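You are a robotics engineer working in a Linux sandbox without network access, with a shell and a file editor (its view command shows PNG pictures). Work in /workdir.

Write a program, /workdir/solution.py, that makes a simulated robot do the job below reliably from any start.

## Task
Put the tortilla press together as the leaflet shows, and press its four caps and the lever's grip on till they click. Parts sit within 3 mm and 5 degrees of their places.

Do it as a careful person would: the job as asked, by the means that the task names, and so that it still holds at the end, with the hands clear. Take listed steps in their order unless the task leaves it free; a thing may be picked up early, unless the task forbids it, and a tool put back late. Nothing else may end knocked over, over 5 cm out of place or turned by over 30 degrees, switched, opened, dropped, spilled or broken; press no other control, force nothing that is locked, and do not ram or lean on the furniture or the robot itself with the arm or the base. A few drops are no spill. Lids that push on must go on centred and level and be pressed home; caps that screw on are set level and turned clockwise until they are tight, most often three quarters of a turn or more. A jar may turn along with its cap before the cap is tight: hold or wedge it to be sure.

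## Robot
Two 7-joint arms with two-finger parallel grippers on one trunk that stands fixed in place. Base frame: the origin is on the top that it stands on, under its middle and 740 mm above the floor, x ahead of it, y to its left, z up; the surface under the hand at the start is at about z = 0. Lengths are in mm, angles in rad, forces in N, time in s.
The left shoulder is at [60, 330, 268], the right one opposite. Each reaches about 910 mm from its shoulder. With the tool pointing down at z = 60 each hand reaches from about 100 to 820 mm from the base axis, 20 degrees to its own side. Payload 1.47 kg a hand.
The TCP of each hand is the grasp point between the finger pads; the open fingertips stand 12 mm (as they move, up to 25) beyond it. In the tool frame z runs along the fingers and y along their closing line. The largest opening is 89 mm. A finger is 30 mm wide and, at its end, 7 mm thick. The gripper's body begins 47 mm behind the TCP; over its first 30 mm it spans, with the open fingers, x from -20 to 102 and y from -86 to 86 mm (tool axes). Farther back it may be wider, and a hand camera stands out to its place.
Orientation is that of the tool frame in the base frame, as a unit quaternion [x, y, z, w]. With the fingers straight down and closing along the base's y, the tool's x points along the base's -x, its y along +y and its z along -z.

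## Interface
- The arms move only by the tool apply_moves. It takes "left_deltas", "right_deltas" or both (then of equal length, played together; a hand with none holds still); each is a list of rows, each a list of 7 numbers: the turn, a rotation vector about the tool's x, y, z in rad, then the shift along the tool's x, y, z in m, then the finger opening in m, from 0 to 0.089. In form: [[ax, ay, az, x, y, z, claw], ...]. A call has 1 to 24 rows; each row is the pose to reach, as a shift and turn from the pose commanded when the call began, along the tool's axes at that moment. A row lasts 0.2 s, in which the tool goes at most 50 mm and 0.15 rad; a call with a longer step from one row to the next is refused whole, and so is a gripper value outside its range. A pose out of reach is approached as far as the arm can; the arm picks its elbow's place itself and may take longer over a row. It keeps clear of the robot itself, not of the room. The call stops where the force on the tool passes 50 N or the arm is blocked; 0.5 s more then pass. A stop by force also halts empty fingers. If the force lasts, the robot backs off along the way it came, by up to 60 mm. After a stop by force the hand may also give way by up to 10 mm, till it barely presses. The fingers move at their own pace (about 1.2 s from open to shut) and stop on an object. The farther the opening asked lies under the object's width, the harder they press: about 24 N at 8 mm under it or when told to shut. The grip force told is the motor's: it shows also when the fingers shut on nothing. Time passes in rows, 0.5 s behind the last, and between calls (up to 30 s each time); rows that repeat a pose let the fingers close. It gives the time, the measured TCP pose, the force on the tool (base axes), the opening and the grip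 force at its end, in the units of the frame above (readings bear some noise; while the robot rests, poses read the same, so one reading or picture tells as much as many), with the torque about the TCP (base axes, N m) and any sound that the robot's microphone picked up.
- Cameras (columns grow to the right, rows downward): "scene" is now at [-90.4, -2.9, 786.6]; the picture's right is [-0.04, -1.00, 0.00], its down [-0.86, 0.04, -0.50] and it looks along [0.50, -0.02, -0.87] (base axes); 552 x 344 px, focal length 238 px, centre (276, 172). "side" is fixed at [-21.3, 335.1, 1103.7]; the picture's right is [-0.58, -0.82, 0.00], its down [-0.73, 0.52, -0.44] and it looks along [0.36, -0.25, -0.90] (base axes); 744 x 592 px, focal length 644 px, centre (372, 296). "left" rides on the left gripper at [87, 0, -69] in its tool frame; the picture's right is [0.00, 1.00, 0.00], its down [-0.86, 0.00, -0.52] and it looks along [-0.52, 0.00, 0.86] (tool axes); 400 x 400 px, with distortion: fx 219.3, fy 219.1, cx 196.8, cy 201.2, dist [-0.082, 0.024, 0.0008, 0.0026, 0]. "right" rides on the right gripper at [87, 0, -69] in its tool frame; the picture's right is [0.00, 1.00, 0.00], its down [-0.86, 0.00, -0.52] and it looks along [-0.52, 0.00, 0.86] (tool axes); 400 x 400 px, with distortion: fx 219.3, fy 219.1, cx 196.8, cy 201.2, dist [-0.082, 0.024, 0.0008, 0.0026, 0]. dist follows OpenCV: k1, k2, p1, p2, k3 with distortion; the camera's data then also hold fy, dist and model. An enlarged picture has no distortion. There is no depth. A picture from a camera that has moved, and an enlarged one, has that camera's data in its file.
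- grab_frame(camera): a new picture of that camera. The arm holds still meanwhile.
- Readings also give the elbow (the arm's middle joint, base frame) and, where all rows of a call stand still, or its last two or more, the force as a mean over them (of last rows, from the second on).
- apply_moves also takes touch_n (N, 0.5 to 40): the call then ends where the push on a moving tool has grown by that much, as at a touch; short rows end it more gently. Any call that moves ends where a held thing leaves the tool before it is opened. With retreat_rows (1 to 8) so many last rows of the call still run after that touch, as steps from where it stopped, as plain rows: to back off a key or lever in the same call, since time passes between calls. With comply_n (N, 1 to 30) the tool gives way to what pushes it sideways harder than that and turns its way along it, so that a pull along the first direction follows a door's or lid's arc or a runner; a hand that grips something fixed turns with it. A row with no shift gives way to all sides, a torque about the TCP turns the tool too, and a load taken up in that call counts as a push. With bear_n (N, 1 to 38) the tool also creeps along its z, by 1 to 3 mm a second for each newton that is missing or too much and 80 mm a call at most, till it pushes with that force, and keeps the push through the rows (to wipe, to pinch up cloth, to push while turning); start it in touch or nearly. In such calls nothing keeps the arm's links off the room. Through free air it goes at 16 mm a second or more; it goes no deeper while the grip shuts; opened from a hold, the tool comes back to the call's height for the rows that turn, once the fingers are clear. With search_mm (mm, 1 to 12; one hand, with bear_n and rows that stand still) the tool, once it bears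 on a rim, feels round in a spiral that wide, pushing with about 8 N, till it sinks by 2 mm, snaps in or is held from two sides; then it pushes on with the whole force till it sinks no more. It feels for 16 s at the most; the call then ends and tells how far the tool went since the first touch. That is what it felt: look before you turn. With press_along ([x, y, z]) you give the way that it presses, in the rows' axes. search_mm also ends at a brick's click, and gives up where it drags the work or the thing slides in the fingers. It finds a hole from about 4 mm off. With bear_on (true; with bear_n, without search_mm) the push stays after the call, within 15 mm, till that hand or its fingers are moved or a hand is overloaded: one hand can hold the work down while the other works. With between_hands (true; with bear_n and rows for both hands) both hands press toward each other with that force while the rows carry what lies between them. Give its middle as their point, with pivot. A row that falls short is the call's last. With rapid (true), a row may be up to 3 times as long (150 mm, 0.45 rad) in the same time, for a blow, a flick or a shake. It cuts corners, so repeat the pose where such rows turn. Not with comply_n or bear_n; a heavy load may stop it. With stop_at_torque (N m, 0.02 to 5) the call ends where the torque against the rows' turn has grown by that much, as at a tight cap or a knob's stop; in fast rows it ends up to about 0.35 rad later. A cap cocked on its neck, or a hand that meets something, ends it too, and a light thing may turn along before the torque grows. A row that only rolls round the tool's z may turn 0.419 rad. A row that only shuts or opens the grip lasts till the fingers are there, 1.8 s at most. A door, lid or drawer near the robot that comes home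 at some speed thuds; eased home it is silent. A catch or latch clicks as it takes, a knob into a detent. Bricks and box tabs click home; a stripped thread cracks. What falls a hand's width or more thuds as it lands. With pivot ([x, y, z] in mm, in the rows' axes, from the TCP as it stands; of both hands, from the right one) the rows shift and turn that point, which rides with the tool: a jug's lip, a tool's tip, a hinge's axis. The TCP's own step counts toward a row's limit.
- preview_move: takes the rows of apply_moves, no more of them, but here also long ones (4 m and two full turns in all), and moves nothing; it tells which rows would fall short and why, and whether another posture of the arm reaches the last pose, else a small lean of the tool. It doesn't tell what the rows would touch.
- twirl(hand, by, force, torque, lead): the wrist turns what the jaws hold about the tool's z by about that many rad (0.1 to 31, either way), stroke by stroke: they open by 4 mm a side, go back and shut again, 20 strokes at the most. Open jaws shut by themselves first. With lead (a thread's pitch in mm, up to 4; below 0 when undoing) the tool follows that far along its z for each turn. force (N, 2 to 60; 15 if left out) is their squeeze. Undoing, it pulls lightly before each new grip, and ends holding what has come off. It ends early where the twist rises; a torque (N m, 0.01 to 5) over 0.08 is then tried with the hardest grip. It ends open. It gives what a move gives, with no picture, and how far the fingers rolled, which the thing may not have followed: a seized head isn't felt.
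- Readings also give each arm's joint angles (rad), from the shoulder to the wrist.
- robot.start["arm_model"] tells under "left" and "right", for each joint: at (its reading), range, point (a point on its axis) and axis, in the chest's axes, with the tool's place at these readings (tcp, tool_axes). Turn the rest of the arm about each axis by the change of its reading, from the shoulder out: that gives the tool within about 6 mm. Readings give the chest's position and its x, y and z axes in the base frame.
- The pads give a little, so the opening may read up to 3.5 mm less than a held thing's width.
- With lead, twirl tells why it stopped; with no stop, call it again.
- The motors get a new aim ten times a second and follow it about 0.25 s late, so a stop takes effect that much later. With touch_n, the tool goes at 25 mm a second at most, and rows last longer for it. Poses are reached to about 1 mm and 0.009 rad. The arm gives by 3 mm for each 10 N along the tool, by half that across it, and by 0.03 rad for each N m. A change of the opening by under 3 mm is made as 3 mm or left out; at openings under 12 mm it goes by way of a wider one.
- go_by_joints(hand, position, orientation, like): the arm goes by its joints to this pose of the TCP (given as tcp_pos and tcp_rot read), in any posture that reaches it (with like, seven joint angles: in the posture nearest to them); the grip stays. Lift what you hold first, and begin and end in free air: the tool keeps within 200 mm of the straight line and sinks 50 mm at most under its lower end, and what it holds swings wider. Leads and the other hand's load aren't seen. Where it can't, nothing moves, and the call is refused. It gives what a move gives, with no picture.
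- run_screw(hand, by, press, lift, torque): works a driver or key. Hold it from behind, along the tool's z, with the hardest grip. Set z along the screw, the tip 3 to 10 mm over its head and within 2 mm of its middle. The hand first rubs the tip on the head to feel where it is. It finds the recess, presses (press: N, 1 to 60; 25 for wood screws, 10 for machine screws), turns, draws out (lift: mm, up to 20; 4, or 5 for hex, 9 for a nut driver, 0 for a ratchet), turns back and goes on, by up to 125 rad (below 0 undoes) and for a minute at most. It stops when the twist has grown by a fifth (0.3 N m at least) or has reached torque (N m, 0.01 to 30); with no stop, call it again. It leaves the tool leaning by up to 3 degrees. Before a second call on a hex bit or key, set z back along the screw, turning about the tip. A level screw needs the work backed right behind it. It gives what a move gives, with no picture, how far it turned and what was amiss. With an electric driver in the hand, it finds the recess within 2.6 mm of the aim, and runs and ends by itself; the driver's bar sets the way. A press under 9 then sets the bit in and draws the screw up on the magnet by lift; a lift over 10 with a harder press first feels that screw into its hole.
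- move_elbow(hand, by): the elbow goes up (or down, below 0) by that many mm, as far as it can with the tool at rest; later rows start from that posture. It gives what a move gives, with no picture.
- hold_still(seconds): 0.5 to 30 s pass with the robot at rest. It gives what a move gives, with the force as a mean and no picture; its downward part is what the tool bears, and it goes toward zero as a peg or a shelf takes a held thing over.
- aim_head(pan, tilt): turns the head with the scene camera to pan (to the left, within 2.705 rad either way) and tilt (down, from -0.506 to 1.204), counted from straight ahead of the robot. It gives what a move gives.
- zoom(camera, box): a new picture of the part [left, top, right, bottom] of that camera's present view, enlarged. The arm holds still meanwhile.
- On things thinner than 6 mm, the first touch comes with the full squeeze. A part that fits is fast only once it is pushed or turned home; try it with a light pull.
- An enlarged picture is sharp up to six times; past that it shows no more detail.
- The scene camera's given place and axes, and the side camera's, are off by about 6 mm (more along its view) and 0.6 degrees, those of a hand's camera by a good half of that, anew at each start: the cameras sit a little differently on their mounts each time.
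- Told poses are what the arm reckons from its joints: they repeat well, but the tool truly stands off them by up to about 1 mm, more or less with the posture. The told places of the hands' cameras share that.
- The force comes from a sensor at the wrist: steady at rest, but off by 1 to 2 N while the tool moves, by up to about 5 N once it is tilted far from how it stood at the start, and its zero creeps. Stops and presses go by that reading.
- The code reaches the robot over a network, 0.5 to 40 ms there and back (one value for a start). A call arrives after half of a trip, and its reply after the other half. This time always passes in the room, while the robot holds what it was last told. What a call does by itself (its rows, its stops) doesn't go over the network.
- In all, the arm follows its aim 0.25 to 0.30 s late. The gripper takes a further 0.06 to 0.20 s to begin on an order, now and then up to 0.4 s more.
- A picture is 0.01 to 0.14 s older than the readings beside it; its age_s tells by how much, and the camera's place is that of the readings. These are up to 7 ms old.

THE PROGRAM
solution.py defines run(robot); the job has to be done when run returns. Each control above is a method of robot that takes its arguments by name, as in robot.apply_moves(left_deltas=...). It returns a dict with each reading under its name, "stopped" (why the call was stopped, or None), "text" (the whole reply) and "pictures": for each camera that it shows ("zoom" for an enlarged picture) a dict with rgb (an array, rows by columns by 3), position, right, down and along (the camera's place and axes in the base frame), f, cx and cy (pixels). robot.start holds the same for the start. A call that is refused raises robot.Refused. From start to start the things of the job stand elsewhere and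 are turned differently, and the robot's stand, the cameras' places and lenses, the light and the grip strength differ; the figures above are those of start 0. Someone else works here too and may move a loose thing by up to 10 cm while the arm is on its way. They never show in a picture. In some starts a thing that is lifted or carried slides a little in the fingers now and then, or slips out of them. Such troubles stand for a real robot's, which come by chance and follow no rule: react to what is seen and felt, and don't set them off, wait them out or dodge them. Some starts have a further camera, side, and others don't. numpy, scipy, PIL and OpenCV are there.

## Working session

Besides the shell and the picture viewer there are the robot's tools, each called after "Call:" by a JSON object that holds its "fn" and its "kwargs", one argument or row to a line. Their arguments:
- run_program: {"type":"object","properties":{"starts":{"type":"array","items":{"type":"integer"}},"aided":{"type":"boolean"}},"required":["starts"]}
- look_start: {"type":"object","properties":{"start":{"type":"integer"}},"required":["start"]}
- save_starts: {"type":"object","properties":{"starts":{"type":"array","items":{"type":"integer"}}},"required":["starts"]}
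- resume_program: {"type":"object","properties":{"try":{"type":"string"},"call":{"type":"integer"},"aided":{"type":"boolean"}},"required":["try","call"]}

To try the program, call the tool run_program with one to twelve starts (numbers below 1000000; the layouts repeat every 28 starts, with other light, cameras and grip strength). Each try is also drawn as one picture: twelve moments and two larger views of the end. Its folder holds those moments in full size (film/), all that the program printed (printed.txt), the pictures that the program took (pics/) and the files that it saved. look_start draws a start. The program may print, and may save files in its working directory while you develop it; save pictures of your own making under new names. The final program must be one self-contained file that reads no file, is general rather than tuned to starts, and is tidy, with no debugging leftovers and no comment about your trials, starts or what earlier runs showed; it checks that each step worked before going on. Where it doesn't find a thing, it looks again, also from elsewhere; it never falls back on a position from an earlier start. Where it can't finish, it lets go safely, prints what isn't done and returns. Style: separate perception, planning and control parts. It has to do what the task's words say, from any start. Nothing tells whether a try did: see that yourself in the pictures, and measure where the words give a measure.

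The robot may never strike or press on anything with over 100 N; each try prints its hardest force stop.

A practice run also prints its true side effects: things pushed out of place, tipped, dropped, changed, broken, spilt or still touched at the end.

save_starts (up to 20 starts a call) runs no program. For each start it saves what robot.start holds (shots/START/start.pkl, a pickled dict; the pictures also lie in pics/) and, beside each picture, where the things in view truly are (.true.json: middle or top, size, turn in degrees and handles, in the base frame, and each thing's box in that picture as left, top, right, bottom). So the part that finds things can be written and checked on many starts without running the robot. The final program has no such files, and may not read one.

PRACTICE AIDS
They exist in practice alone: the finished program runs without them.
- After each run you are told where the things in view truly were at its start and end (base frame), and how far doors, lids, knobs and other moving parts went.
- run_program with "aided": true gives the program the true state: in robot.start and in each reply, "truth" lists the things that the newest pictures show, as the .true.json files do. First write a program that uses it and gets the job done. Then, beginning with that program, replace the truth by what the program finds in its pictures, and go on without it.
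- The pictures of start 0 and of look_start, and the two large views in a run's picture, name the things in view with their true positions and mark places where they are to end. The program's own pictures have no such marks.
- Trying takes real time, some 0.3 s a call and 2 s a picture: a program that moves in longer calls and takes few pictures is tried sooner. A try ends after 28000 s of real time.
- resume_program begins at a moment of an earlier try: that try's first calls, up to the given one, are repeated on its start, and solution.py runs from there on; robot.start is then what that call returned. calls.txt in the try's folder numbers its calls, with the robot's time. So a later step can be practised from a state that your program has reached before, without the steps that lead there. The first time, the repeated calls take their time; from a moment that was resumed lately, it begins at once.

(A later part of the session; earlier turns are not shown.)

```bash
cd /workdir && cat src/2_perception.py
```

```text
# ======================================================================================
# Perception: laying the shapes over the edges in pictures
# ======================================================================================

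DIRECTIONS = 12     # edge directions told apart in a coarse search
CHANCE = 0.4        # share of an outline that meets some edge anywhere

# A tint is the pair log(red / green), log(green / blue). The parts' tints are told less that of the bench's wood.
WOOD_TINT, GREY = np.array([0.15, 0.14]), [(-0.18, -0.22)]
TINTS = {"pin": [(0.05, 0.5)], "cap": [(0.3, 0.2)], "block": [(-0.57, 0.04)], "lever": [(0.5, -0.15), (0.2, -0.2)],
         "grip": GREY, "leaf": GREY, "base": GREY}
LIKE_IN_TINT = {"grip": ("base", "leaf", "lever", "mast", "stands"), "cap": ("lever", "stands")}

BENCH_TOP = Box((20, 660), (-600, 600), (-1, 150))      # the space in which parts are looked for
PLAN_PIXEL = 3.0
# How the large parts lie: the height of the foot, and the height over it and the width of the coloured face.
LYING = {"base": (12, 38, 100), "leaf": (22, 7, 100), "lever": (20, 14, 16)}
# How a fallen part is searched for: with what grain, and at which yaws, pitches and rolls, in degrees.
SLANTS = {"leaf": (4.5, range(0, 360, 6), range(-32, 33, 8), range(-32, 33, 8)),
          "lever": (4.5, range(0, 180, 3), range(-35, 36, 5), range(0, 180, 45)),
          "block": (2.5, range(0, 180, 6), range(-90, 90, 9), range(0, 90, 30))}


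class View:
    """An enlarged picture, its camera's pose, and the robot's own parts that stand before it."""

    def __init__(self, picture, frame=None, screens=()):
        axes = np.column_stack([picture[name] for name in ("right", "down", "along")])
        self.pose = pose(picture["position"], rot(rotvec(axes))) if frame is None else frame
        self.rgb, self.screens = np.asarray(picture["rgb"], np.float32), list(screens)
        self.focal, self.middle = picture["f"], np.array([picture["cx"], picture["cy"]]) - 0.5
        self.size, self.slopes = np.array(self.rgb.shape[1::-1]), slopes(self.rgb, 1.0)

    @property
    def eye(self):
        return self.pose[:3, 3]

    def moved(self, twist):
        """The same picture, with its camera shifted and turned along its own axes."""
        view = copy.copy(self)
        view.pose = self.pose @ pose(twist[:3], rot(twist[3:]))
        return view

    def shrunk(self, shrink):
        return cv2.resize(self.rgb, None, fx=1 / shrink, fy=1 / shrink, interpolation=cv2.INTER_AREA)

    def depth(self, points):
        return (points - self.eye) @ self.pose[:3, 2]

    def project(self, points):
        own = carry(inverse(self.pose), points)
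        return self.focal * own[..., :2] / np.maximum(own[..., 2:], 1) + self.middle

    def shows(self, points, border=3):
        pixels = self.project(points)
        return ((pixels > border) & (pixels < self.size - 1 - border)).all(-1)

    def on_level(self, pixels, height):
        """The points at this height that the pixels show."""
        flat = (np.asarray(pixels) - self.middle) / self.focal
        rays = np.concatenate([flat, np.ones_like(flat[..., :1])], -1) @ self.pose[:3, :3].T
        return self.eye + rays * (height - self.eye[2]) / rays[..., 2:]


def sample(image, pixels):
    pixels = np.asarray(pixels, np.float32)
    return cv2.remap(image, pixels[..., 0], pixels[..., 1], cv2.INTER_LINEAR, borderMode=cv2.BORDER_REPLICATE)


def slopes(rgb, blur):
    """Each colour's slope along the rows and down the columns, in units of the picture's grain."""
    smooth = cv2.GaussianBlur(rgb, (0, 0), blur)
    light = np.sqrt(cv2.GaussianBlur(rgb.mean(2), (0, 0), 6)[..., None] + 15)
    grey = smooth.mean(2, keepdims=True)
    tinted = grey + 2 * (smooth - grey)
    both = np.array([cv2.Sobel(tinted, -1, *order) / light for order in ((1, 0), (0, 1))])
    return both / max(np.median(np.sqrt((both ** 2).sum((0, 3)))), 0.25)


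def edge_strength(by_column, by_row, cosine, sine):
    """How much steeper the picture is across a direction than along it."""
    across, along = by_column * cosine + by_row * sine, by_row * cosine - by_column * sine
    return np.sqrt(across ** 2 @ np.ones(3)) - np.sqrt(along ** 2 @ np.ones(3))


def belief(strength):
    square = np.maximum(strength, 0) ** 2
    return square / (square + 4)


class Outline:
    """The points of a thing's edges that a view should show, and the edges' normals in the picture."""

    def __init__(self, thing, view, others=(), step=1.0):
        self.view, self.step = view, max(step, min(thing.shape.radius / 20, 3.0))
        eye, solids = carry(inverse(thing.pose), view.eye), thing.shape.solids
        edges = [(np.full(len(points), index), points, directions) for index, solid in enumerate(solids)
                 for points, directions in solid.edges(eye, self.step)]
        owner, own, directions = (np.concatenate(column) for column in zip(*edges))
        points = carry(thing.pose, own)
        seen = view.shows(points)
        for index, solid in enumerate(solids):
            seen &= (owner == index) | ~blocked(solid, eye, own, -0.2)
        for screen, margin in [(other, -0.5) for other in others] + [(own_part, 1.5) for own_part in view.screens]:
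            seen[seen] = ~screen.hides(view.eye, points[seen], margin)
        self.points, self.pixels = points[seen], view.project(points[seen])
        self.across = unit(np.cross(self.points - view.eye, directions[seen] @ thing.pose[:3, :3].T) + 1e-9)
        normals = self.across @ view.pose[:3, :2]
        self.normals = unit(normals)
        self.mm_per_pixel = view.depth(self.points) / view.focal * norm(normals, axis=1)

    def find_edges(self, reach):
        """For each point, how many mm off the best edge within reach lies, and the belief in it."""
        if not len(self.points):
            return np.zeros(0), np.zeros(0)
        count = int(np.ceil(reach / np.median(self.mm_per_pixel))) + 1
        ticks = np.arange(-count, count + 1)
        lines = self.pixels[:, None] + ticks[:, None] * self.normals[:, None]
        along = 1.5 * self.normals[:, None, ::-1] * [1, -1]
        by_column, by_row = (sum(sample(slope, lines + side * along) for side in (-1, 0, 1)) / 3
                             for slope in self.view.slopes)
        strength = edge_strength(by_column, by_row, *self.normals.T[:, :, None, None])
        before, here, after = strength[:, :-2], strength[:, 1:-1], strength[:, 2:]
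        peaks = np.where((here >= before) & (here > after), np.maximum(here, 0), 0)
        best = np.argmax(np.sqrt(peaks) * np.exp(-(ticks[1:-1] / count) ** 2), axis=1)
        before, here, after, peak = (column[np.arange(len(best)), best] for column in (before, here, after, peaks))
        fraction = np.clip((after - before) / np.maximum(2 * (2 * here - before - after), 1e-6), -0.5, 0.5)
        return (ticks[1:-1][best] + fraction) * self.mm_per_pixel, belief(peak)


def twist_between(start, end, pivot):
    """The shift of the pivot (a point of the frames) and the turn that lead from start to end."""
    return np.r_[carry(end, pivot) - carry(start, pivot), rotvec(end[:3, :3] @ start[:3, :3].T)]


def twisted(frame, twist, pivot):
    return shifted(turned(frame, twist[3:], carry(frame, pivot)), twist[:3])


def leeway(shifts, turns, axes=np.eye(3)):
    """The covariance of a pose that may be off by these mm along and degrees about the axes."""
    both = np.kron(np.eye(2), axes)
    return both @ np.diag(np.r_[np.broadcast_to(shifts, 3), rad(np.broadcast_to(turns, 3))] ** 2) @ both.T


FREE = leeway(10, 20)
LEVEL = leeway((15, 15, 0.5), (0.2, 0.2, 4))
ABOUT_LEVEL = leeway((15, 15, 10), (0.6, 0.6, 4))
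FIXED = leeway(0.001, 0.001)
POSTURE_LEEWAY = leeway(0.3, 0.06)
MOUNT_LEEWAY = leeway((3, 3, 5), 0.5)
FINE = (2.5, 1.5, 1.0, 0.7, 0.7)

Fit = collections.namedtuple("Fit", "thing views share score offsets")
NOTHING = Fit(None, [], 0.0, -np.inf, None)


def narrowing(reach):
    """Reaches for a fit that starts this far off."""
    return (*np.geomspace(reach, 1.5, 2 + int(reach / 2)), *FINE[2:])


def best_of(fits):
    return max(fits, key=lambda found: found.score, default=NOTHING)


def edge_equations(outline, reach, pivot):
    """The outline's misses, their weights, and how they change with a twist of the thing and of the camera."""
    misses, beliefs = outline.find_edges(reach)
    own, across = carry(inverse(outline.view.pose), outline.points), outline.across @ outline.view.pose[:3, :3]
    by_thing = np.c_[outline.across, np.cross(outline.points - pivot, outline.across)]
    return misses, beliefs ** 2 * outline.step, by_thing, -np.c_[across, np.cross(own, across)]


def robust_step(misses, weights, slope, scale, prior, off):
    """The change that best explains the misses, leaving out those far over the scale."""
    step = np.zeros(len(off))
    for width in scale * np.array([2, 1.5, 1, 1, 1, 1]):
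        weighted = slope.T * weights / (1 + ((misses - slope @ step) / width) ** 2) ** 2
        step = np.linalg.solve(weighted @ slope + prior, weighted @ misses - prior @ off)
    return step


def fit(guess, views, unsure=FREE, others=(), reaches=FINE, each_view=POSTURE_LEEWAY, all_views=FIXED, start=None):
    """Moves the guess, from the start if there is one, till its outline lies on the edges in the views.
    The cameras give a little too: each by itself, as the arm's reckoning errs, and all alike, as their mount does."""
    count, pivot = len(views), guess.shape.centre
    cameras = np.kron(np.eye(count), each_view) + np.kron(np.ones((count, count)), all_views)
    prior = np.linalg.inv(block_diag(unsure, cameras))
    if guess.kind == "lever" and abs(guess.pose[2, 1]) < 0.05:       # too slender to show a slight roll
        prior[3:6, 3:6] += np.outer(guess.pose[:3, 0], guess.pose[:3, 0]) / rad(0.05) ** 2
    thing, moved, offsets = start or guess, views, np.zeros((count, 6))
    for reach in reaches:
        misses, weights, by_thing, by_camera = zip(*[
            edge_equations(Outline(thing, view, others), reach, thing.centre) for view in moved])
        step = robust_step(np.concatenate(misses), np.concatenate(weights),
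                           np.c_[np.vstack(by_thing), block_diag(*by_camera)], 0.4 * reach, prior,
                           np.r_[twist_between(guess.pose, thing.pose, pivot), offsets.ravel()])
        thing = thing.at(twisted(thing.pose, step[:6], pivot))
        offsets = offsets + step[6:].reshape(count, 6)
        moved = [view.moved(offset) for view, offset in zip(views, offsets)]
    return Fit(thing, moved, *agreement(thing, moved, others), offsets)


def agreement(thing, views, others=(), within=0.5):
    """The share of the thing's outline that lies on edges, and by how many mm that beats chance."""
    found = length = 0.0
    for view in views:
        outline = Outline(thing, view, others)
        misses, beliefs = outline.find_edges(1.5 * within)
        found += outline.step * (beliefs * np.exp(-(misses / within) ** 4)).sum()
        length += outline.step * len(beliefs)
    return found / max(length, 20), found - CHANCE * length


def edge_maps(view, shrink):
    """For each direction, the belief in an edge at or beside each pixel of the shrunk picture."""
    by_column, by_row = slopes(view.shrunk(shrink), 0.6)
    maps = [belief(edge_strength(by_column, by_row, np.cos(turn), np.sin(turn)) / 1.5)
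            for turn in circle(DIRECTIONS) / 2]
    return np.array([0.3 * own + 0.7 * cv2.dilate(own, np.ones((3, 3))) - CHANCE for own in maps], np.float32)


def match(guesses, views, shifts, grain, others=()):
    """Tries each guess at each of the shifts, with pixels `grain` mm wide.
    Gives the guesses, each at its best shift, and the best of them first."""
    centre, scores = guesses[0].centre, np.zeros((len(guesses), len(shifts)))
    for view in views:
        shrink = max(1.0, round(grain * view.focal / view.depth(centre), 1))
        moves = np.round((view.project(centre + shifts) - view.project(centre)) / shrink).astype(int)
        pad = np.abs(moves).max() + 1
        maps = np.pad(edge_maps(view, shrink), ((0, 0), (pad, pad), (pad, pad)))
        moves, move_of_shift = np.unique(moves[:, 1] * maps.shape[2] + moves[:, 0], return_inverse=True)
        for index, guess in enumerate(guesses):
            outline = Outline(guess, view, others, grain)
            columns, rows = ((outline.pixels + 0.5) / shrink).astype(int).T + pad
            turns = np.round(np.arctan2(*outline.normals.T[::-1]) / np.pi * DIRECTIONS).astype(int) % DIRECTIONS
            places = np.ravel_multi_index((turns, rows, columns), maps.shape)
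            scores[index] += maps.ravel()[places[:, None] + moves].sum(0)[move_of_shift]
    return [guesses[index].at(shifted(guesses[index].pose, shifts[scores[index].argmax()]))
            for index in np.argsort(-scores.max(1))]


def grid(*reaches, step):
    """Shifts along x, y and z, up to the reaches either way."""
    ticks = [np.arange(-round(reach / step), round(reach / step) + 1) * step for reach in reaches]
    return np.stack(np.meshgrid(*ticks), -1).reshape(-1, 3).astype(float)


@functools.lru_cache(maxsize=None)
def orientations(kind):
    """The ways a part of this kind may lie, closely enough spaced to start a fit from."""
    if kind in ROUND:
        return [rot(heading(turn) * tilt) for tilt in rad(np.arange(0, 181, 15))
                for turn in circle(max(1, int(round(24 * np.sin(tilt)))))]
    leans = [(0, 0), (0, 12), (0, -12), (25, 0), (-25, 0), (45, 0)] if kind == "block" else [(0, 0)]
    yaws = circle(90)[:45] if kind == "block" else circle(120)
    return [rot(Z * yaw) @ rot(Y * rad(pitch)) @ rot(X * rad(roll)) for yaw in yaws for roll, pitch in leans]


def track(guess, views, unsure, others, shifts, **cameras):
    """The best fit of a thing that is turned about as guessed, but may be off by any of the shifts."""
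    starts = [guess, *match([guess], views, shifts, 0.8, others)]
    return best_of(fit(guess, views, unsure, others, start=start, **cameras) for start in starts)


def align(guess, views, reach, degrees, others=()):
    """The guess, shifted and turned on its level by up to so much, where it best matches the views."""
    turns = rad(np.arange(-degrees, degrees + 0.1, 0.5))
    guesses = [guess.at(turned(guess.pose, Z * turn, guess.centre)) for turn in turns]
    return match(guesses, views, grid(reach, reach, 0, step=1.5), 1.5, others)[0]


def recognise(guess, views, others, reach=(16, 16, 12), unsure=FREE, **cameras):
    """The best fit of a thing that lies any way round, with its middle near that of the guess."""
    centre, grain = guess.shape.centre, max(1.0, guess.shape.radius / 45)
    guesses = [guess.at(pose(guess.centre - turn @ centre, turn)) for turn in orientations(guess.kind)]
    unlike, along = [], 2 if guess.kind in ROUND else 0
    for option in match(guesses, views, grid(*reach, step=grain), grain, others)[:40]:
        if len(unlike) < 7 and all(angle(option.pose[:3, along], other.pose[:3, along]) > 0.3 for other in unlike):
            unlike.append(option)
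    if grain > 1.5:
        unlike = [align(option, views, 2.5 * grain, 3, others) for option in unlike[:4]]
    starts = [best_of(fit(option, views, unsure, others, narrowing(3), **cameras) for option in [guess] + unlike).thing]
    if guess.kind in ROUND:
        starts.append(starts[0].at(turned(starts[0].pose, np.pi * starts[0].pose[:3, 0], starts[0].centre)))
    shifts = grid(*np.minimum(reach, (5, 5, 3)), step=0.8)
    return best_of(track(start, views, unsure, others, shifts, **cameras) for start in starts)


def rolled(thing, degrees, flips=(0,)):
    """The thing rolled about its length by each of the angles, and turned end for end by each of the flips."""
    middle = (thing.shape.solids[0].low + thing.shape.solids[0].high) / 2
    turns = [rot(Z * flip) @ rot(X * roll) for flip in rad(flips) for roll in rad(degrees)]
    return [thing.at(thing.pose @ pose(middle - turn @ middle, turn)) for turn in turns]


def by_its_paint(lever, views, others):
    """The edges of the lever's bar look alike upside down, end for end and slid along it; its red paint does not."""
    along = lever.pose[:3, 0]
    options = [option.at(shifted(option.pose, slide * along))
               for option in rolled(lever, (0, 180), (0, 180)) for slide in range(-48, 49, 2)]
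    scores = np.zeros(len(options))
    for view in views:
        across = unit(np.cross(along, view.eye - lever.centre))
        probes = lever.centre + grid(175, 35, 0, step=1.5) @ [along, across, Z]
        probes = probes[view.shows(probes) & ~np.any([other.hides(view.eye, probes) for other in others], axis=0)]
        redness = sample(tints_of(view.rgb)[0] @ [1, -1], view.project(probes)[None])[0]
        redness -= 0.6 * np.percentile(redness, 90)
        for index, option in enumerate(options):
            eye, own = (carry(inverse(option.pose), points) for points in (view.eye, probes))
            spans = (solid.span(eye, own - eye, 0) for solid in lever.shape.solids)
            bar, hub, axle, peg = (np.where(enter < leave, enter, np.inf) for enter, leave in spans)
            scores[index] += redness[np.minimum(bar, hub) < np.minimum(axle, peg)].sum()
    return options[scores.argmax()]


def recognise_aslant(guess, views, others):
    """The best fit of a flat or long part that has fallen onto other things, somewhere near the guess."""
    grain, yaws, pitches, rolls = SLANTS[guess.kind]
    turns = [rot(Z * yaw) @ rot(Y * pitch) @ rot(X * roll)
             for yaw, pitch, roll in rad(list(itertools.product(yaws, pitches, rolls)))]
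    guesses = [guess.at(pose(guess.centre - turn @ guess.shape.centre, turn)) for turn in turns]
    options = match(guesses, views, grid(10 * grain, 10 * grain, 9 * grain, step=grain), grain, others)[:12]
    if guess.kind == "lever":
        guesses = [variant for option in options for variant in rolled(option, range(0, 180, 15), (0, 180))]
        options = match(guesses, views, grid(12, 12, 12, step=3), 3.0, others)[:12]
    found = best_of(fit(option, views, FREE, others, narrowing(2 * grain)) for option in options).thing
    if guess.kind == "lever":
        found = by_its_paint(found, views, others)
    return best_of(track(start, views, FREE, others, grid(4, 4, 4, step=0.8))
                   for start in rolled(found, range(-30, 31, 6)))


def find_in_hand(held, tool, view, others):
    """The best fit of a held part, which may have slid and turned between the pads: a little, or else a lot."""
    guess, axes = held.at(tool @ held.pose), tool[:3, :3]
    unsure = leeway((1.2, 0.3, 3), (0.7, 5, 0.7), axes)

    def starts(degrees, reach):
        guesses = [guess.at(turned(guess.pose, turn * axes[:, 1], carry(tool, 15 * Z)))
                   for turn in rad(np.arange(-degrees, degrees + 1, 2))]
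        return match(guesses, [view], grid(*reach, step=0.8) @ axes.T, 0.8, others)[:3]

    fits = [fit(guess, [view], unsure, others, each_view=FIXED, start=start)
            for start in [guess, *starts(30, (10, 0, 14))]]
    if best_of(fits).share < 0.45:
        far = [fit(start, [view], unsure, others, each_view=FIXED) for start in starts(120, (26, 0, 18))]
        fits += [found for found in far if found.share > 0.55]
    return best_of(fits)


def seeing(views, thing):
    return [view for view in views if view.shows(thing.surface).mean() > 0.2]


def from_above(view, height, others=()):
    """The view as it would look from far over the bench, for what lies at this height; the others are painted out."""
    far, columns, rows = 1e5, *((BENCH_TOP.high - BENCH_TOP.low)[:2] / PLAN_PIXEL).astype(int)
    eye = (BENCH_TOP.low + BENCH_TOP.high) / 2 * [1, 1, 0] + (far + height) * Z
    camera = dict(position=eye, right=X, down=-Y, along=-Z, f=far / PLAN_PIXEL, cx=columns / 2, cy=rows / 2)
    points = View(dict(camera, rgb=np.zeros((rows, columns, 3)))).on_level(np.indices((columns, rows)).T, height)
    beyond = (view.eye + 1.2 * (points - view.eye)).reshape(-1, 3)
    hidden = sum((other.hides(view.eye, beyond, 6) for other in others), np.zeros(len(beyond))) > 0
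    rgb = sample(view.rgb, view.project(points)).astype(np.uint8)
    return View(dict(camera, rgb=cv2.inpaint(rgb, hidden.reshape(rows, -1).astype(np.uint8), 3, cv2.INPAINT_TELEA)))


def tints_of(rgb):
    """Each pixel's tint less that of the wood in the picture, and whether it is about as warm as wood."""
    tints = -np.diff(np.log(cv2.GaussianBlur(rgb, (0, 0), 0.7) + 4), axis=2)
    wooden = norm(tints - WOOD_TINT, axis=2) < 0.18
    return tints - (np.median(tints[wooden], axis=0) if wooden.mean() > 0.1 else WOOD_TINT), wooden


def find_board(overview, views):
    """The board lies on the bench: where a stretch of its size is yellower than that, or where its edges match."""
    plan = from_above(overview, BOARD_TOP)
    tints, wooden = tints_of(plan.rgb)
    yellower = wooden * np.clip((tints[..., 1] - tints[..., 0] - 0.04) / 0.04, -1, 1)
    size, middle = (SHAPES["board"].high - SHAPES["board"].low)[:2], plan.eye * [1, 1, 0]
    shifts = grid(*((BENCH_TOP.high - BENCH_TOP.low)[:2] - size) / 2, 0, step=4)
    colour = sample(cv2.blur(yellower, (size / PLAN_PIXEL).astype(int).tolist()), plan.project(middle + shifts[None]))
    guess = Thing("board", level(middle))
    starts = [guess.at(level(middle + shifts[colour.argmax()])), *match([guess], [plan], shifts, 4.0)]
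    return best_of(fit(align(start, views, 15, 6), views, LEVEL, (), narrowing(4), each_view=FIXED) for start in starts)


def find_leaflet(overview, board):
    """The leaflet leans somewhere behind the board."""
    guesses = [Thing("leaflet", board.pose @ level([185, y, 0], yaw) @ pose(ORIGIN, rot(Y * LEAFLET_LEAN)))
               for y in range(-450, 451, 30) for yaw in rad([-4, -2, 0, 2, 4])]
    start = match(guesses, [overview], grid(28, 16, 0, step=4), 4.0)[0]
    return fit(start, [overview], LEVEL, (), narrowing(6), each_view=FIXED)


def likeness(rgb, kind):
    """How like this kind's colour each pixel is, from 0 to 1."""
    ratios = (tints_of(rgb)[0] @ [1, 1j])[..., None] / (np.array(TINTS[kind]) @ [1, 1j])
    along, aside = ratios.real, ratios.imag
    return (np.clip(2.5 * along - 0.8, 0, 1) * np.exp(-(aside / (0.45 * np.maximum(along, 0.7))) ** 4)).max(-1)


def large_parts(kind, overview, views, others, expected=()):
    """Fits of the base, the leaf or the lever, lying about level anywhere on the bench: where it is expected,
    where its colour shows and then, as metal may mirror any colour, without regard to that."""
    foot, face, width = LYING[kind]
    plan = from_above(overview, foot + face, others)
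    shifts = grid(*(BENCH_TOP.high - BENCH_TOP.low)[:2] / 2 - 60, 0, step=6)
    middle = plan.eye * [1, 1, 0] + foot * Z
    points = middle + face * Z + shifts
    colour = cv2.GaussianBlur(likeness(plan.rgb, kind), (0, 0), width / PLAN_PIXEL / 4)
    free = ~np.any([other.hides(overview.eye, points, 15) for other in others], axis=0)
    guesses = [Thing(kind, level(middle, yaw) @ pose(-SHAPES[kind].centre * [1, 1, 0])) for yaw in circle(72)]
    starts = [thing for thing in expected if seeing(views, thing)]
    for tried in filter(np.any, (free & (sample(colour, plan.project(points[None]))[0] > 0.4), free)):
        most = len(starts) + 2
        for option in match(guesses, [plan], shifts[tried], 6.0)[:12]:
            if len(starts) < most and seeing(views, option) and all(
                    norm(option.centre - old.centre) > 30 for old in starts):
                starts.append(option)
    unsure = ABOUT_LEVEL if kind == "base" else LEVEL
    for start in starts:
        seen = recognise(start, seeing(views, start), others, (24, 24, 0), unsure, each_view=FIXED)
        note("large", seen)
        if seen.share > 0.2:
            yield seen


def colour_spots(view, kind):
    """The pixels at which the view shows a patch of this kind's size and colour, each with its plainness."""
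    radius, shrink = int(SHAPES[kind].radius * 0.6), max(1.0, 2.0 * view.focal * -view.pose[2, 2] / view.eye[2])
    like = likeness(view.shrunk(shrink), kind)
    plainness = cv2.GaussianBlur(like, (0, 0), radius / 3.5) - cv2.GaussianBlur(like, (0, 0), radius)
    peaks = (plainness == cv2.dilate(plainness, np.ones((radius | 1, radius | 1)))) & (plainness > 0.28)
    return [(plainness[row, column], (np.array([column, row]) + 0.5) * shrink - 0.5)
            for row, column in np.argwhere(peaks[2:-2, 2:-2]) + 2]


def first_landed(points, things, height):
    """The first of the points that lies less than this high over one of the things, or else the last."""
    landed = np.any([thing.distance(points - height * Z) < 0 for thing in things], axis=0)
    return points[landed.argmax() if landed.any() else -1]


def small_parts(kind, views, known, doubted, anywhere=False):
    """Fits of the small parts of this kind that the views show, the plainest first. known() gives the things found
    so far, and doubted(place) tells where not to look; things of like colour are passed over, unless `anywhere`."""
    shape, spots = SHAPES[kind], []
    height, passed = (shape.high[2] - shape.low[2]) / 2, () if anywhere else LIKE_IN_TINT.get(kind, ())
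    for view in views:
        for plainness, pixel in colour_spots(view, kind):
            ray = np.array([view.on_level(pixel, height + under) for under in range(110, -1, -1)])
            spots.append((plainness, view, pixel, first_landed(ray, known(), height)))
    for _, view, pixel, place in sorted(spots, key=lambda spot: -spot[0]):
        alike = [thing for thing in known() if thing.kind in (kind, "leaflet", *passed)]
        behind = view.on_level([pixel], 0)
        if doubted(place) or any(thing.hides(view.eye, behind, 3)[0] for thing in alike + view.screens):
            continue
        guess, reach = Thing(kind, pose(place - shape.centre)), np.array([0.7, 0.7, 0]) * shape.radius
        seen = recognise(guess, [view], known(), reach, leeway((10, 10, 1), 20))
        note("spot", seen)
        apart = all(norm(seen.thing.centre - thing.centre) > 22 for thing in alike)
        if apart and seen.share > (0.45 if kind == "grip" else 0.25):
            yield seen
```

```bash
cd /workdir && cat src/3_planning.py
```

```text
# ======================================================================================
# Planning: postures, clearance, viewpoints, grasps and routes
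# ======================================================================================

SIDES = ("left", "right")
WIDE_OPEN = 89.0
AMPLE, NARROW, RELEASE = 16.0, 7.0, 12.0        # how much wider than a part the fingers open to take it and to let go
MOST_LEAN = rad(68)
NEIGHBOURLY = 50.0      # a small part that lies nearer than this to another may be in the hand's way
CAMERA_PLACE = np.array([87.0, 0.0, -70.0])
WALL_RIGHT, WALL_AHEAD = 620.0, 345.0       # from the board's middle to the window sills
EDGE_LEFT = 590.0                           # and to the bench's left edge
MAST_FOOT = Thing("mast", np.eye(4), Shape(rod(50, 0, 135), Box((-100, 75), (-25, 25), (50, 135))))
MAST = Thing("mast", np.eye(4), Shape(*MAST_FOOT.shape.solids, Box((-110, 25), (-25, 25), (135, 700)),
                                      Box((-160, 0), (-80, 80), (700, 870))))
SHOULDERS = [Thing("shoulder", level([60, y, 0]), Shape(rod(62, 0, 320))) for y in (330, -330)]
HUBS = [(360, 60, 240), (340, 260, 300)]        # for the left arm
TRAVEL_FLOOR = 100.0        # the hand swings over this height, clear of whatever may have been moved

# The right arm, stretched upward, from its shoulder: joints below the link, its two ends, its radius.
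LINKS = [(0, (0, 0, -240), (0, 0, -110), 70), (1, (0, 0, -110), (0, 0, 0), 50), (1, (0, 0, 0), (0, 30, 0), 52),
         (2, (0, 30, 0), (0, 85, 0), 50), (2, (0, 85, 0), (0, 70, 110), 42), (2, (0, 60, 115), (0, 0, 135), 46),
         (2, (0, 0, 135), (0, 0, 200), 46), (3, (0, 0, 200), (52, 0, 293), 46), (3, (52, 10, 293), (52, -30, 293), 46),
         (4, (52, -30, 293), (52, -85, 293), 46), (4, (52, -85, 293), (-10, -60, 390), 40),
         (4, (-10, -60, 390), (-25, 0, 420), 42), (4, (-25, 0, 420), (-25, 0, 480), 42),
         (5, (-25, 0, 480), (-25, 60, 560), 38), (5, (-25, 60, 560), (-25, 65, 635), 36),
         (6, (-25, 40, 635), (-25, -10, 635), 42), (6, (-25, 0, 635), (-101, 0, 635), 44),
         (6, (-101, 0, 625), (-101, 0, 700), 44)]

# The faces that a part is held by: how far apart they are, their middle, and how far from it they reach.
# Its flanks lie across its y, its ends across its z.
Faces = collections.namedtuple("Faces", "width middle reach")
FLANKS = {"pin": Faces(16.0, 19.5 * Z, 6.5), "cap": Faces(31.0, 6.2 * Z, 6.2), "grip": Faces(32.0, 20 * Z, 12),
          "block": Faces(21.6, ORIGIN, 10), "leaf": Faces(31.6, 12 * Z - 13 * X, 6),
          "lever": Faces(21.6, 7 * Z - 113 * X, 6)}
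ENDS = {"pin": Faces(27.0, 13.5 * Z, 4), "cap": Faces(14.0, 7 * Z, 4), "grip": Faces(36.0, 18 * Z, 4),
        "lever": Faces(12.6, 7 * Z - 113 * X, 10)}
ALONG = {"leaf": (0, 25), "lever": (0, 27, -27, 54, -54)}       # how far from the middle a long part may be held

# Tilts in degrees to leave a part at: upright, about to fall upright, lying, about to fall over, upside down.
RESTING = {"cap": [[0], [15, -15, 30, -30, 45, -45], [90, -90], [180]],
           "grip": [[0], [15, -15], [90, -90], [105, -105, 120, -120], [180]],
           "pin": [[0], [90, -90], [105, -105, 120, -120], [180]],
           "lever": [[0], [25, -25, 50, -50], [115, -115]]}


class Kinematics:
    """One arm's joints, worked out from the model that the robot tells."""

    def __init__(self, start, side):
        model = start["arm_model"][side]
        chest = pose(start["chest position"], rot(rotvec(np.transpose(start["chest axes"]))))
        self.ranges = np.array(model["range"])
        self.points, self.axes = carry(chest, model["point"]), unit(np.array(model["axis"]) @ chest[:3, :3].T)
        self.tip = chest @ pose(model["tcp"], rot(rotvec(np.transpose(model["tool_axes"]))))
        self.tip, self.points, self.axes = self.forward(-np.array(model["at"]))
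        self.sense = np.sign(self.axes[0, 2])
        balls = [(link, self.points[0] + place * [1, self.sense, 1], radius)
                 for link, a, b, radius in LINKS for place in np.linspace(a, b, 4)]
        self.links, self.centres, self.radii = (np.array(column) for column in zip(*balls))

    def frames(self, joints):
        frames = [np.eye(4)]
        for point, axis, joint in zip(self.points, self.axes, joints):
            turn = rot(axis * joint)
            frames.append(frames[-1] @ pose(point - turn @ point, turn))
        return np.array(frames)

    def forward(self, joints):
        """The tool's pose, a point on each joint's axis, and the axes."""
        frames = self.frames(joints)
        turn = functools.partial(np.einsum, "nij,nj->ni", frames[:7, :3, :3])
        return frames[7] @ self.tip, turn(self.points) + frames[:7, :3, 3], turn(self.axes)

    def balls(self, joints):
        frames = self.frames(joints)[self.links]
        return np.einsum("nij,nj->ni", frames[:, :3, :3], self.centres) + frames[:, :3, 3]

    def solve(self, tool):
        """Joints that reach the pose with the elbow upright and well off their limits, or None."""
        toward = tool[:3, 3] - 250 * tool[:3, 2] - self.points[0]
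        joints = np.array([self.sense * np.arctan2(toward[1], toward[0]), 0, 0, 2.1, 0, 1, 0])
        joints[6] = self.sense * rotvec(self.forward(joints)[0][:3, :3].T @ tool[:3, :3])[2]
        for _ in range(40):
            now, points, axes = self.forward(joints)
            error = twist_between(now, tool, ORIGIN) / [300, 300, 300, 1, 1, 1]
            if norm(error) < 1e-3:
                joints[6] = (joints[6] + np.pi) % (2 * np.pi) - np.pi
                room = np.minimum(joints - self.ranges[:, 0], self.ranges[:, 1] - joints)
                return joints if (room > [0.3, 0.1, 0, 0.08, 0.9, 0.1, 0.2]).all() and joints[3] > 0.55 else None
            slope = np.r_[np.cross(axes, now[:3, 3] - points).T / 300, axes.T] * [1, 1, 0, 1, 1, 1, 1]
            step = slope.T @ np.linalg.solve(slope @ slope.T + 1e-3 * np.eye(6), error)
            joints = joints + step * min(1, 0.4 / np.abs(step).max())
        return None


def awkwardness(joints):
    """A cost for a stretched or folded arm, and for a wrist that is twisted or nearly straight."""
    excess = [1.3 - joints[3], joints[3] - 2.8, abs(joints[4]) - 1.0, 0.5 - joints[5], 1.5 * (abs(joints[6]) - 2.1)]
    return 3 * float(np.square(np.maximum(excess, 0)).sum())


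def crowding(gaps, least, ample):
    """A cost that is nothing from the ample gap on, and endless under the least."""
    gaps = np.atleast_1d(gaps)
    return np.inf if gaps.min() < least else float((np.maximum((ample - gaps) / (ample - least), 0) ** 2).sum())


def gap_between(a, b):
    gap = b.distance(a.surface).min()
    return min(gap, a.distance(b.surface).min()) if gap < 25 else gap


class Bench:
    """What is known of the things on the bench."""

    def __init__(self):
        self.base = self.board = None
        self.fixed, self.loose = [], []
        self.fitted = {}        # by step: the part, with its pose on the base

    def on_base(self, part):
        return part.at(self.base.pose @ part.pose)

    def press(self):
        return [self.base] + [self.on_base(part) for part in self.fitted.values()] if self.base else []

    def is_on_press(self, thing):
        own = carry(inverse(self.base.pose), thing.centre)
        return self.base.shape.bounds.distance(own[None] * [1, 1, 0] + 30 * Z)[0] < 0 and own[2] > 25

    def move_base(self, base):
        """Takes the base to stand at a new pose, with all that lies on it."""
        change = base.pose @ inverse(self.base.pose)
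        self.loose = [thing.at(change @ thing.pose) if self.is_on_press(thing) else thing for thing in self.loose]
        self.base = base

    def fallen(self, part):
        """The part where it would land if it fell straight down."""
        height = part.centre[2] - part.surface[:, 2].min()
        path = part.centre - np.outer(np.arange(max(1.0, part.centre[2] - height)), Z)
        return part.at(shifted(part.pose, first_landed(path, self.things(), height) - part.centre))

    def things(self, without=None):
        things = self.press() + self.fixed + self.loose + [self.board]
        return [thing for thing in things if thing and thing is not without]

    def walls(self):
        """Planes, as a normal toward the robot and an offset."""
        if not self.board:
            return np.array([[0, 0, -1, -2000.0]])
        x, y, _ = self.board.pose[:3, 3]
        return np.array([[0, 1, 0, y - WALL_RIGHT], [-1, 0, 0, -x - WALL_AHEAD]])

    def is_within(self, place):
        """Whether a part may lie at this place."""
        return (BENCH_TOP.distance(place[None])[0] < 0 < min(own.distance(place[None])[0] for own in SHOULDERS)
                and (self.walls() @ np.r_[place, -1]).min() > -10 and place[1] < self.board.centre[1] + EDGE_LEFT)

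    def is_sunk(self, thing):
        """Whether the thing reaches into the bench or the board, as no real one does."""
        return min(thing.surface[:, 2].min(), self.board.distance(thing.surface).min()) < -4.5


class Clearance:
    """Rates poses of one arm by how near they come to the bench, the things on it and the robot itself."""

    def __init__(self, bench, arm, other, without=None):
        self.side, self.model, self.things, self.walls = arm.side, arm.model, bench.things(without), bench.walls()
        self.robot = [MAST, Thing("hand", other.tool), fingers(other.tool, other.opening)]
        self.centres, self.radii = other.model.balls(other.joints), other.model.radii

    def gaps(self, mover, balls, floor):
        """The mover's gaps to the floor and the things, and those to the walls and the robot."""
        points, low = mover.surface, self.model.links <= 2
        centres, radii = np.r_[self.centres, balls[low]], np.r_[self.radii, self.model.radii[low]]
        near = [points[:, 2].min() - floor] + [gap_between(mover, thing) for thing in self.things]
        far = [(points @ self.walls[:, :3].T - self.walls[:, 3]).min(), (mover.distance(centres, 100) - radii).min()]
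        return np.array(near), np.array(far + [gap_between(mover, thing) for thing in self.robot])

    def of_links(self, balls):
        moving = self.model.links > 2
        balls, radii = balls[moving], self.model.radii[moving]
        gaps = [(thing.distance(balls, 100) - radii).min() for thing in self.things + self.robot]
        gaps += [(balls[:, 2] - radii).min(), ((balls @ self.walls[:, :3].T - self.walls[:, 3]).min(1) - radii).min()]
        apart = (norm(balls[:, None] - self.centres, axis=2) - radii[:, None] - self.radii).min()
        return crowding(gaps, 8, 35) + crowding(apart, 20, 60)

    def of_hand(self, tool, balls, opening, spare=0.0, held=None, floor=0.0):
        movers = [(Thing("hand", tool), 5, 20), (fingers(tool, opening), 1, 4)]
        cost = 0.0
        for mover, least, ample in movers + ([(held.at(tool @ held.pose), 1, 4)] if held else []):
            near, far = self.gaps(mover, balls, floor)
            cost += crowding(near - spare, least, ample) + crowding(far, 10, 35)
            if cost == np.inf:
                break
        return cost

    def in_reach(self, tool):
        joints = self.model.solve(tool)
        return joints is not None and self.of_links(self.model.balls(joints)) < np.inf

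    def of_posture(self, tool, opening, spare=0.0, held=None):
        """The cost of standing at the tool's pose."""
        joints = self.model.solve(tool)
        if joints is None:
            return np.inf
        balls = self.model.balls(joints)
        cost = awkwardness(joints) + self.of_links(balls)
        return cost + self.of_hand(tool, balls, opening, spare, held) if cost < np.inf else cost

    def of_approach(self, tool, opening):
        """The cost of working at the tool's pose, and of coming and going."""
        cost = 0.0
        for distance in (0, 20, 55, 110):
            cost = max(cost, self.of_posture(shifted(tool, distance * outward(tool)), opening))
            if cost == np.inf:
                break
        return cost

    def lets_shut(self, tool, width):
        return all(gap_between(fingers(tool, width), thing) > 1 for thing in self.things)

    def allows_sweep(self, start, end, opening, spare, held):
        """Whether the arm may go straight from one set of joints to the other."""
        for joints in np.linspace(start, end, 2 + int(np.abs(end - start) @ [14, 14, 8, 10, 6, 6, 4])):
            balls, tool = self.model.balls(joints), self.model.forward(joints)[0]
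            if self.of_links(balls) + self.of_hand(tool, balls, opening, spare, held, TRAVEL_FLOOR) == np.inf:
                return False
        return True

    def way_out(self, tool, opening, held):
        """The way to lift a part by: as the hand came, or straight up if the part then drags less on other things."""
        def drag(way):
            parts = [held.at(shifted(tool, distance * way) @ held.pose) for distance in (10, 25, 40)]
            return -sum(min(0.0, gap_between(part, thing)) for part in parts for thing in self.things)

        free = all(self.of_posture(shifted(tool, distance * Z), opening) < np.inf for distance in (20, 40))
        return min(outward(tool), Z, key=drag) if free else outward(tool)

    def way_up(self, tool, height, opening, held):
        """A pose at this height that the tool can rise to in a straight line, or None."""
        rise = height - tool[2, 3]
        if rise < 1:
            return tool
        inward = unit(([360, 0, 0] - tool[:3, 3]) * [1, 1, 0] + 1e-6)
        for way in (outward(tool), Z, Z + 0.4 * inward, Z + inward):
            if all(self.of_posture(shifted(tool, distance / way[2] * way), opening, held=held) < np.inf
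                   for distance in np.linspace(rise, 0, 1 + int(rise / 40), endpoint=False)):
                return shifted(tool, rise / way[2] * way)
        return None


def outward(tool):
    """The way that the hand leaves a part by: halfway between up and back, in the plane of the pads."""
    way = Z - tool[:3, 2]
    return unit(way - (way @ tool[:3, 1]) * tool[:3, 1])


def plan_route(clearance, arm, goal):
    """Where to rise to, the pose over the goal, and the joints to swing through from one to the other; or None.
    Where there is no room to swing straight there, the wrist turns at a hub in the open."""
    way_up = functools.cache(lambda end, height: clearance.way_up((arm.aim, goal)[end], height, arm.opening, arm.held))
    for hub, spare, height in itertools.product((None, *HUBS), (10, 3), (0, 140, 165, 190, 220, 270, 340)):
        start, end = way_up(0, height), way_up(1, height)
        if start is None or end is None:
            continue
        stops = [arm.joints if start is arm.aim else arm.model.solve(start), arm.model.solve(end)]
        if hub:
            stops[1:1] = 2 * [arm.model.solve(pose(hub * side_signs(arm.side), pointing_down(np.pi)))]
        if any(joints is None for joints in stops):
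            continue
        if hub:
< truncated lines 274-293 >
...side_signs(arm.side)
    return standing(arm, pose([300, 330, 520] * signs, pointing_down(-signs[1] * np.pi / 2)), WIDE_OPEN)


Viewpoint = collections.namedtuple("Viewpoint", "cost tool ray")


def plan_viewpoints(clearance, thing, elevations):
    """Tool poses from which the hand's camera sees the thing, the best first."""
    options, distance, screens = [], 185 + 0.9 * thing.shape.radius, [*clearance.things, MAST, *SHOULDERS]
    for azimuth, elevation, farther in itertools.product(circle(12), rad(elevations), (0, 80)):
        ray = heading(azimuth) * np.cos(elevation) - Z * np.sin(elevation)
        eye, turn = thing.centre - (distance + farther) * ray, pointing_down(azimuth, elevation - rad(69))
        tool = pose(eye - turn @ CAMERA_PLACE, turn)
        cost = clearance.of_posture(tool, WIDE_OPEN, 12)
        if cost < np.inf:
            points = thing.surface[::5]
            hidden = np.any([other.hides(eye, points, -1) for other in screens], axis=0).mean()
            options.append(Viewpoint(cost + 12 * hidden + farther / 60 + abs(elevation - rad(64)), tool, ray))
    return sorted(options, key=lambda option: option.cost)


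def next_viewpoint(options, rays, tool, wanted=None):
    """The best viewpoint that differs from the rays taken so far, lies near the tool, and looks as wanted."""
    def cost(option):
        alike = sum(8 * max(0.0, 0.6 - angle(option.ray, ray)) for ray in rays)
        unwanted = 0 if wanted is None else 6 * angle(option.ray, wanted)
        return option.cost + alike + unwanted + 0.3 * norm(rotvec(option.tool[:3, :3] @ tool[:3, :3].T))
    return min(options, key=cost)


def held_faces(held):
    """The faces that the pads bear on, for a part that has this pose in the tool's frame."""
    return (ENDS if held.kind in ENDS and abs(held.axis[1]) > 0.7 else FLANKS)[held.kind]


class Grasps:
    """The ways to hold one kind of part by its flanks or its ends, as tool poses in the part's frame, `pitch` degrees
    apart. Those of one turn are parallel; those of one family differ only in depth."""

    def __init__(self, kind, by_ends, pitch, along=0):
        self.width, middle, reach = (ENDS if by_ends else FLANKS)[kind]
        pitches = [tilt for tilt in range(0, 360, pitch) if kind not in LARGE or (tilt + 15) % 180 <= 30]
        turns = [rot(X * by_ends * np.pi / 2) @ pointing_down(yaw, tilt)
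                 for yaw in circle(1 if kind in ROUND and not by_ends else 2) for tilt in rad(pitches)]
        self.middles, rows = [pose(middle + along * X - fingertip(self.width) * turn[:, 2], turn) for turn in turns], []
        for family, (turn, aside) in enumerate(itertools.product(range(len(turns)), range(-12, 13, 3))):
            line = spread(-reach, reach, 0.5)[:, None] * (Z if by_ends else turns[turn][2])
            for depth in np.arange(-6, 14, 0.5):
                tool = self.middles[turn] @ pose([aside, 0, depth])
                borne = 0.5 * ((np.abs(line[:, 0] - aside) < 13.5) & (line[:, 2] < depth - 1.5)).sum()
                fouls = kind == "leaf" and fingers(tool, self.width).surface[:, 2].min() < middle[2] - reach + 1.5
                if 4.5 + 2 * by_ends <= borne <= 18 and not fouls:
                    cost = 0.4 * max(0, 9 - borne) - 0.03 * borne + abs(aside) / 5 + abs(along) / 8 + by_ends
                    rows.append((tool, turn, family, cost))
        self.tools, self.turns, self.families, self.costs = (np.array(column) for column in zip(*rows))
        solids = [*SHAPES["hand"].solids, *finger_shape(int(self.width)).solids]
        corners = np.array([corner for solid in solids for corner in itertools.product(*zip(solid.low, solid.high))])
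        self.corners = np.array([carry(tool, corners) for tool in self.tools], np.float32)

    def rate(self, frame, floor, most_lean):
        """Each grasp's cost for leaning when the part has this pose; endless if the hand dips under the floor."""
        lowest = (self.corners @ frame[2, :3]).min(1) + frame[2, 3]
        lean = np.arccos(np.clip(-self.tools[:, :3, 2] @ frame[2, :3], -1, 1))
        return np.where((lowest > floor + 1.8) & (lean < most_lean), lean + 3 * lean ** 2, np.inf)


@functools.cache
def grasps_of(kind, fine):
    """The pin's are always fine, as few of them let it be stood up."""
    return [Grasps(kind, by_ends, 5 if fine or (kind == "pin" and not by_ends) else 15, along)
            for by_ends in (False, True)[:1 + (kind in ENDS)] for along in ALONG.get(kind, [0])]


def same_looking(part, fine=False):
    """The poses at which the part would lie just as it does."""
    if part.kind in ROUND:
        lean = np.arctan2(part.axis[1], part.axis[0]) if abs(part.axis[2]) < 0.995 else 0.0
        frame = pose(part.pose[:3, 3], rot(swing(Z, part.axis)) @ rot(Z * lean))
        return [frame @ level(ORIGIN, turn) for turn in circle(48 if fine else 16)]
    return [part.pose @ pose(ORIGIN, rot(X * turn)) for turn in circle(4 if part.kind == "block" else 1)]


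# Poses to leave a part at, alike but for their yaw; the height that the hand stays over; how far it may lean.
Goal = collections.namedtuple("Goal", "poses floor lean cost", defaults=[MOST_LEAN, 0.0])
Transfer = collections.namedtuple("Transfer", "cost side pick place opening part")


class Access:
    """What it costs one arm to work at a part that has one pose, grasp by grasp; worked out when asked for."""

    def __init__(self, clearance, grasps, frame, barred):
        self.clearance, self.grasps, self.frame, self.barred = clearance, grasps, frame, barred
        self.in_reach = functools.cache(lambda turn: clearance.in_reach(frame @ grasps.middles[turn]))
        self.cost = functools.cache(self.work_out)

    def tool(self, grasp):
        return self.frame @ self.grasps.tools[grasp]

    def work_out(self, grasp, spare):
        if not self.in_reach(self.grasps.turns[grasp]) or is_barred(self.barred, self.clearance.side, self.tool(grasp)):
            return np.inf
        cost = self.clearance.of_approach(self.tool(grasp), self.grasps.width + spare)
        return cost if cost == np.inf or self.clearance.lets_shut(self.tool(grasp), self.grasps.width) else np.inf


def plan_transfer(clearances, part, goals, barred, fine=False):
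    """The best way to take the part to one of the goals with one of the arms, or None.
    A fine search takes long, but finds the narrow ways that there are in tight corners."""
    options = []
    for grasps, clearance in itertools.product(grasps_of(part.kind, fine), clearances):
        picks = [Access(clearance, grasps, frame, barred) for frame in same_looking(part, fine)]
        at_picks = [grasps.costs + grasps.rate(pick.frame, part.surface[:, 2].min(), MOST_LEAN) for pick in picks]
        for goal in goals:
            places = [Access(clearance, grasps, frame, barred) for frame in goal.poses]
            at_goal = grasps.rate(goal.poses[0], goal.floor, goal.lean)
            for pick, at_pick in zip(picks, at_picks):
                costs = at_pick + 1.5 * at_goal + goal.cost
                order = np.argsort(costs)[:np.isfinite(costs).sum()]
                options += [(costs[grasp], grasp, pick, places)
                            for grasp in order[np.unique(grasps.families[order], return_index=True)[1]]]
    best = Transfer(np.inf, *[None] * 5)
    for cost, grasp, pick, places in sorted(options, key=lambda option: option[0]):
        if cost > best.cost - 1.5:
            break
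        if cost + pick.cost(grasp, NARROW) < best.cost:
            at_pick, spare = min((pick.cost(grasp, AMPLE), AMPLE), (pick.cost(grasp, NARROW) + 1, NARROW))
            place = min(places, key=lambda access: access.cost(grasp, RELEASE))
            cost += at_pick + place.cost(grasp, RELEASE)
            if cost < best.cost:
                best = Transfer(cost, pick.clearance.side, pick.tool(grasp), place.tool(grasp),
                                pick.grasps.width + spare, part.at(pick.frame))
    return best if best.side else None


def plan_placing(clearance, held, frames, barred):
    """The best of the poses to leave a held part at, as the tool's pose there; or None."""
    tools = [frame @ inverse(held.pose) for frame in frames]
    leans = [angle(tool[:3, 2], -Z) for tool in tools]
    options = [(clearance.of_approach(tool, held_faces(held).width + RELEASE) + 3 * lean ** 2, tool)
               for tool, lean in zip(tools, leans) if lean < MOST_LEAN and not is_barred(barred, clearance.side, tool)]
    cost, tool = min(options, key=lambda option: option[0], default=(np.inf, None))
    return tool if cost < np.inf else None


def is_barred(barred, side, tool):
    """Whether the arm has failed at a pose like this one before."""
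    return any(side == other and norm(twist_between(failed, tool, ORIGIN) / [20, 20, 20, 0.3, 0.3, 0.3]) < 1
               for other, failed in barred)


def pressing_pose(spot, turn):
    """The tool's pose, turned this way in the spot's frame, at which the lowest of the shut fingertips is on it."""
    lowest = -np.sign(turn[2].round(6)) * [15, 7, fingertip(0)]
    return spot @ pose(-turn @ lowest, turn)


def plan_presses(bench, arms, spots, barred, lean):
    """For each of one or two spots (frames, z up) an arm and its pose; the first hand leans by so much, any way."""
    def cost(arm, tool, other):
        if is_barred(barred, arm.side, tool):
            return np.inf
        return Clearance(bench, arm, other).of_approach(shifted(tool, 5 * Z), 0)

    def ways(spot, arm, other):
        leans = [rot(heading(way) * lean) for way in circle(4)] if lean and spot is spots[0] else [np.eye(3)]
        tools = [pressing_pose(spot, pointing_down(yaw) @ turn) for yaw in circle(12) for turn in leans]
        trips = [norm(twist_between(arm.tool, tool, ORIGIN) / [300, 300, 300, 3, 3, 3]) for tool in tools]
        return [(cost(arm, tool, parked(other)) + trip, (arm, tool)) for tool, trip in zip(tools, trips)]

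    options = [tuple(zip(*choice)) for order in (arms, arms[::-1])
               for choice in itertools.product(*map(ways, spots, order, order[::-1]))]
    least, best = np.inf, None
    for costs, presses in sorted(options, key=lambda option: sum(option[0])):
        total = sum(costs)
        if total > least - 0.5 or total == np.inf:
            break
        for (first, first_tool), (second, tool) in itertools.pairwise(presses):
            other = standing(first, first_tool, 0)
            total += cost(second, tool, other)
            if total < least and not plan_route(Clearance(bench, second, other), parked(second), shifted(tool, 40 * Z)):
                total = np.inf
        if total < least:
            least, best = total, presses
    return best


def free_spots(bench, clearances, part, count=7):
    """Flat places in easy reach, with nothing about them, to put the part down on; the best first."""
    own = grid(220, 440, 0, step=20)
    inside = -Box((-160, 160), (-300, 300), (-500, 500)).distance(own)
    points = carry(bench.board.pose, own) * [1, 1, 0] + np.outer(inside > 0, BOARD_TOP * Z)
    others, radius = [thing for thing in bench.things(part) if thing is not bench.board], min(part.shape.radius, 60)
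    room = np.min([thing.distance(points + 5 * Z, 150) for thing in others], axis=0) - radius
    easy = np.min([thing.distance(points + 5 * Z, 300) for thing in SHOULDERS + [MAST]], axis=0)
    usable = ((np.abs(inside) > 0.6 * radius + 8) & (room > 8) & (easy > 90) & (points[:, 0] < 500)
              & ((inside < 0) | (own[:, 1] < 150)))
    costs = (norm(points - part.centre, axis=1) / 20 + np.abs(points[:, 1]) / 12
             - np.minimum(room, 50) - np.minimum(easy, 170) / 2)
    spots = []
    for point in points[usable][np.argsort(costs[usable])]:
        tools = [pose(point + 35 * Z, pointing_down(yaw)) for yaw in circle(4)]
        if len(spots) < count and all(norm(point - spot) > 70 for spot in spots) and any(
                clearance.of_approach(tool, 45) < 2 for clearance in clearances for tool in tools):
            spots.append(point)
    return spots


def resting_goal(bench, part, tilt, spot, cost):
    """The part tilted by so many degrees and standing on the spot, at any yaw at which it has room."""
    turn = rot((Y if part.kind in ROUND else X) * rad(tilt))
    offset = turn @ part.shape.centre * [1, 1, 0] + Z * (part.shape.surface @ turn[2]).min()
    frames = [level(spot, yaw) @ pose(-offset, turn) for yaw in circle(8)]
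    if part.kind in LARGE:
        frames = [frame for frame in frames if all(
            gap_between(part.at(shifted(frame, 9 * Z)), thing) > 6 for thing in bench.things(part) + SHOULDERS)]
    return Goal(frames, spot[2], cost=cost)


def resting_goals(bench, clearances, part):
    """Groups of goals at which to leave the part on the bench, from the most wanted to the least."""
    spots = free_spots(bench, clearances, part)
    for tilts in RESTING.get(part.kind, [[0]]):
        yield [resting_goal(bench, part, tilt, spot, 0.4 * rank) for tilt in tilts for rank, spot in enumerate(spots)]


def plan_move(bench, clearances, part, barred, fine, away_from=None):
    """A transfer that leaves the part on a free spot: upright, or else so that it can be stood up next."""
    better = []
    for goals in resting_goals(bench, clearances, part):
        if away_from:
            goals = [goal for goal in goals if gap_between(part.at(goal.poses[0]), away_from) > NEIGHBOURLY + 10]
        while goals := [goal for goal in goals if goal.poses]:
            transfer = plan_transfer(clearances, part, goals, barred, fine)
            if not transfer:
                break
            left = part.at(transfer.place @ inverse(transfer.pick) @ transfer.part.pose)
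            if abs(left.axis[2]) > 0.1 or plan_transfer(clearances, left, better, barred):
                return transfer
            goals = [goal._replace(poses=[frame for frame in goal.poses if sum(misfit(left, frame)[::2]) > 0.1])
                     for goal in goals]
        better += goals
    return None


def lined_up(tool, held, seat):
    """The tool pose, nearest to the given one, that puts the held part on the seat."""
    now = tool @ held.pose
    if held.kind in ROUND:
        options = [pose(seat[:3, 3], rot(swing(now[:3, 2], seat[:3, 2])) @ now[:3, :3])]
    else:
        options = [seat, seat @ level(ORIGIN, np.pi)]
    return min(options, key=lambda frame: angle(frame[:3, 0], now[:3, 0])) @ inverse(held.pose)


def misfit(part, seat):
    """How far the part lies aside of the seat and over it, and by what angle it is turned from it."""
    own = part.at(inverse(seat) @ part.pose)
    shift = own.centre - part.shape.centre
    if part.kind in ROUND:
        turn = angle(own.axis, Z)
    else:
        flips = [level(ORIGIN, yaw) for yaw in circle(2 if part.kind == "block" else 1)]
        turn = min(norm(rotvec((frame @ flip)[:3, :3])) for frame in same_looking(own) for flip in flips)
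    return norm(shift[:2]), shift[2], turn
```

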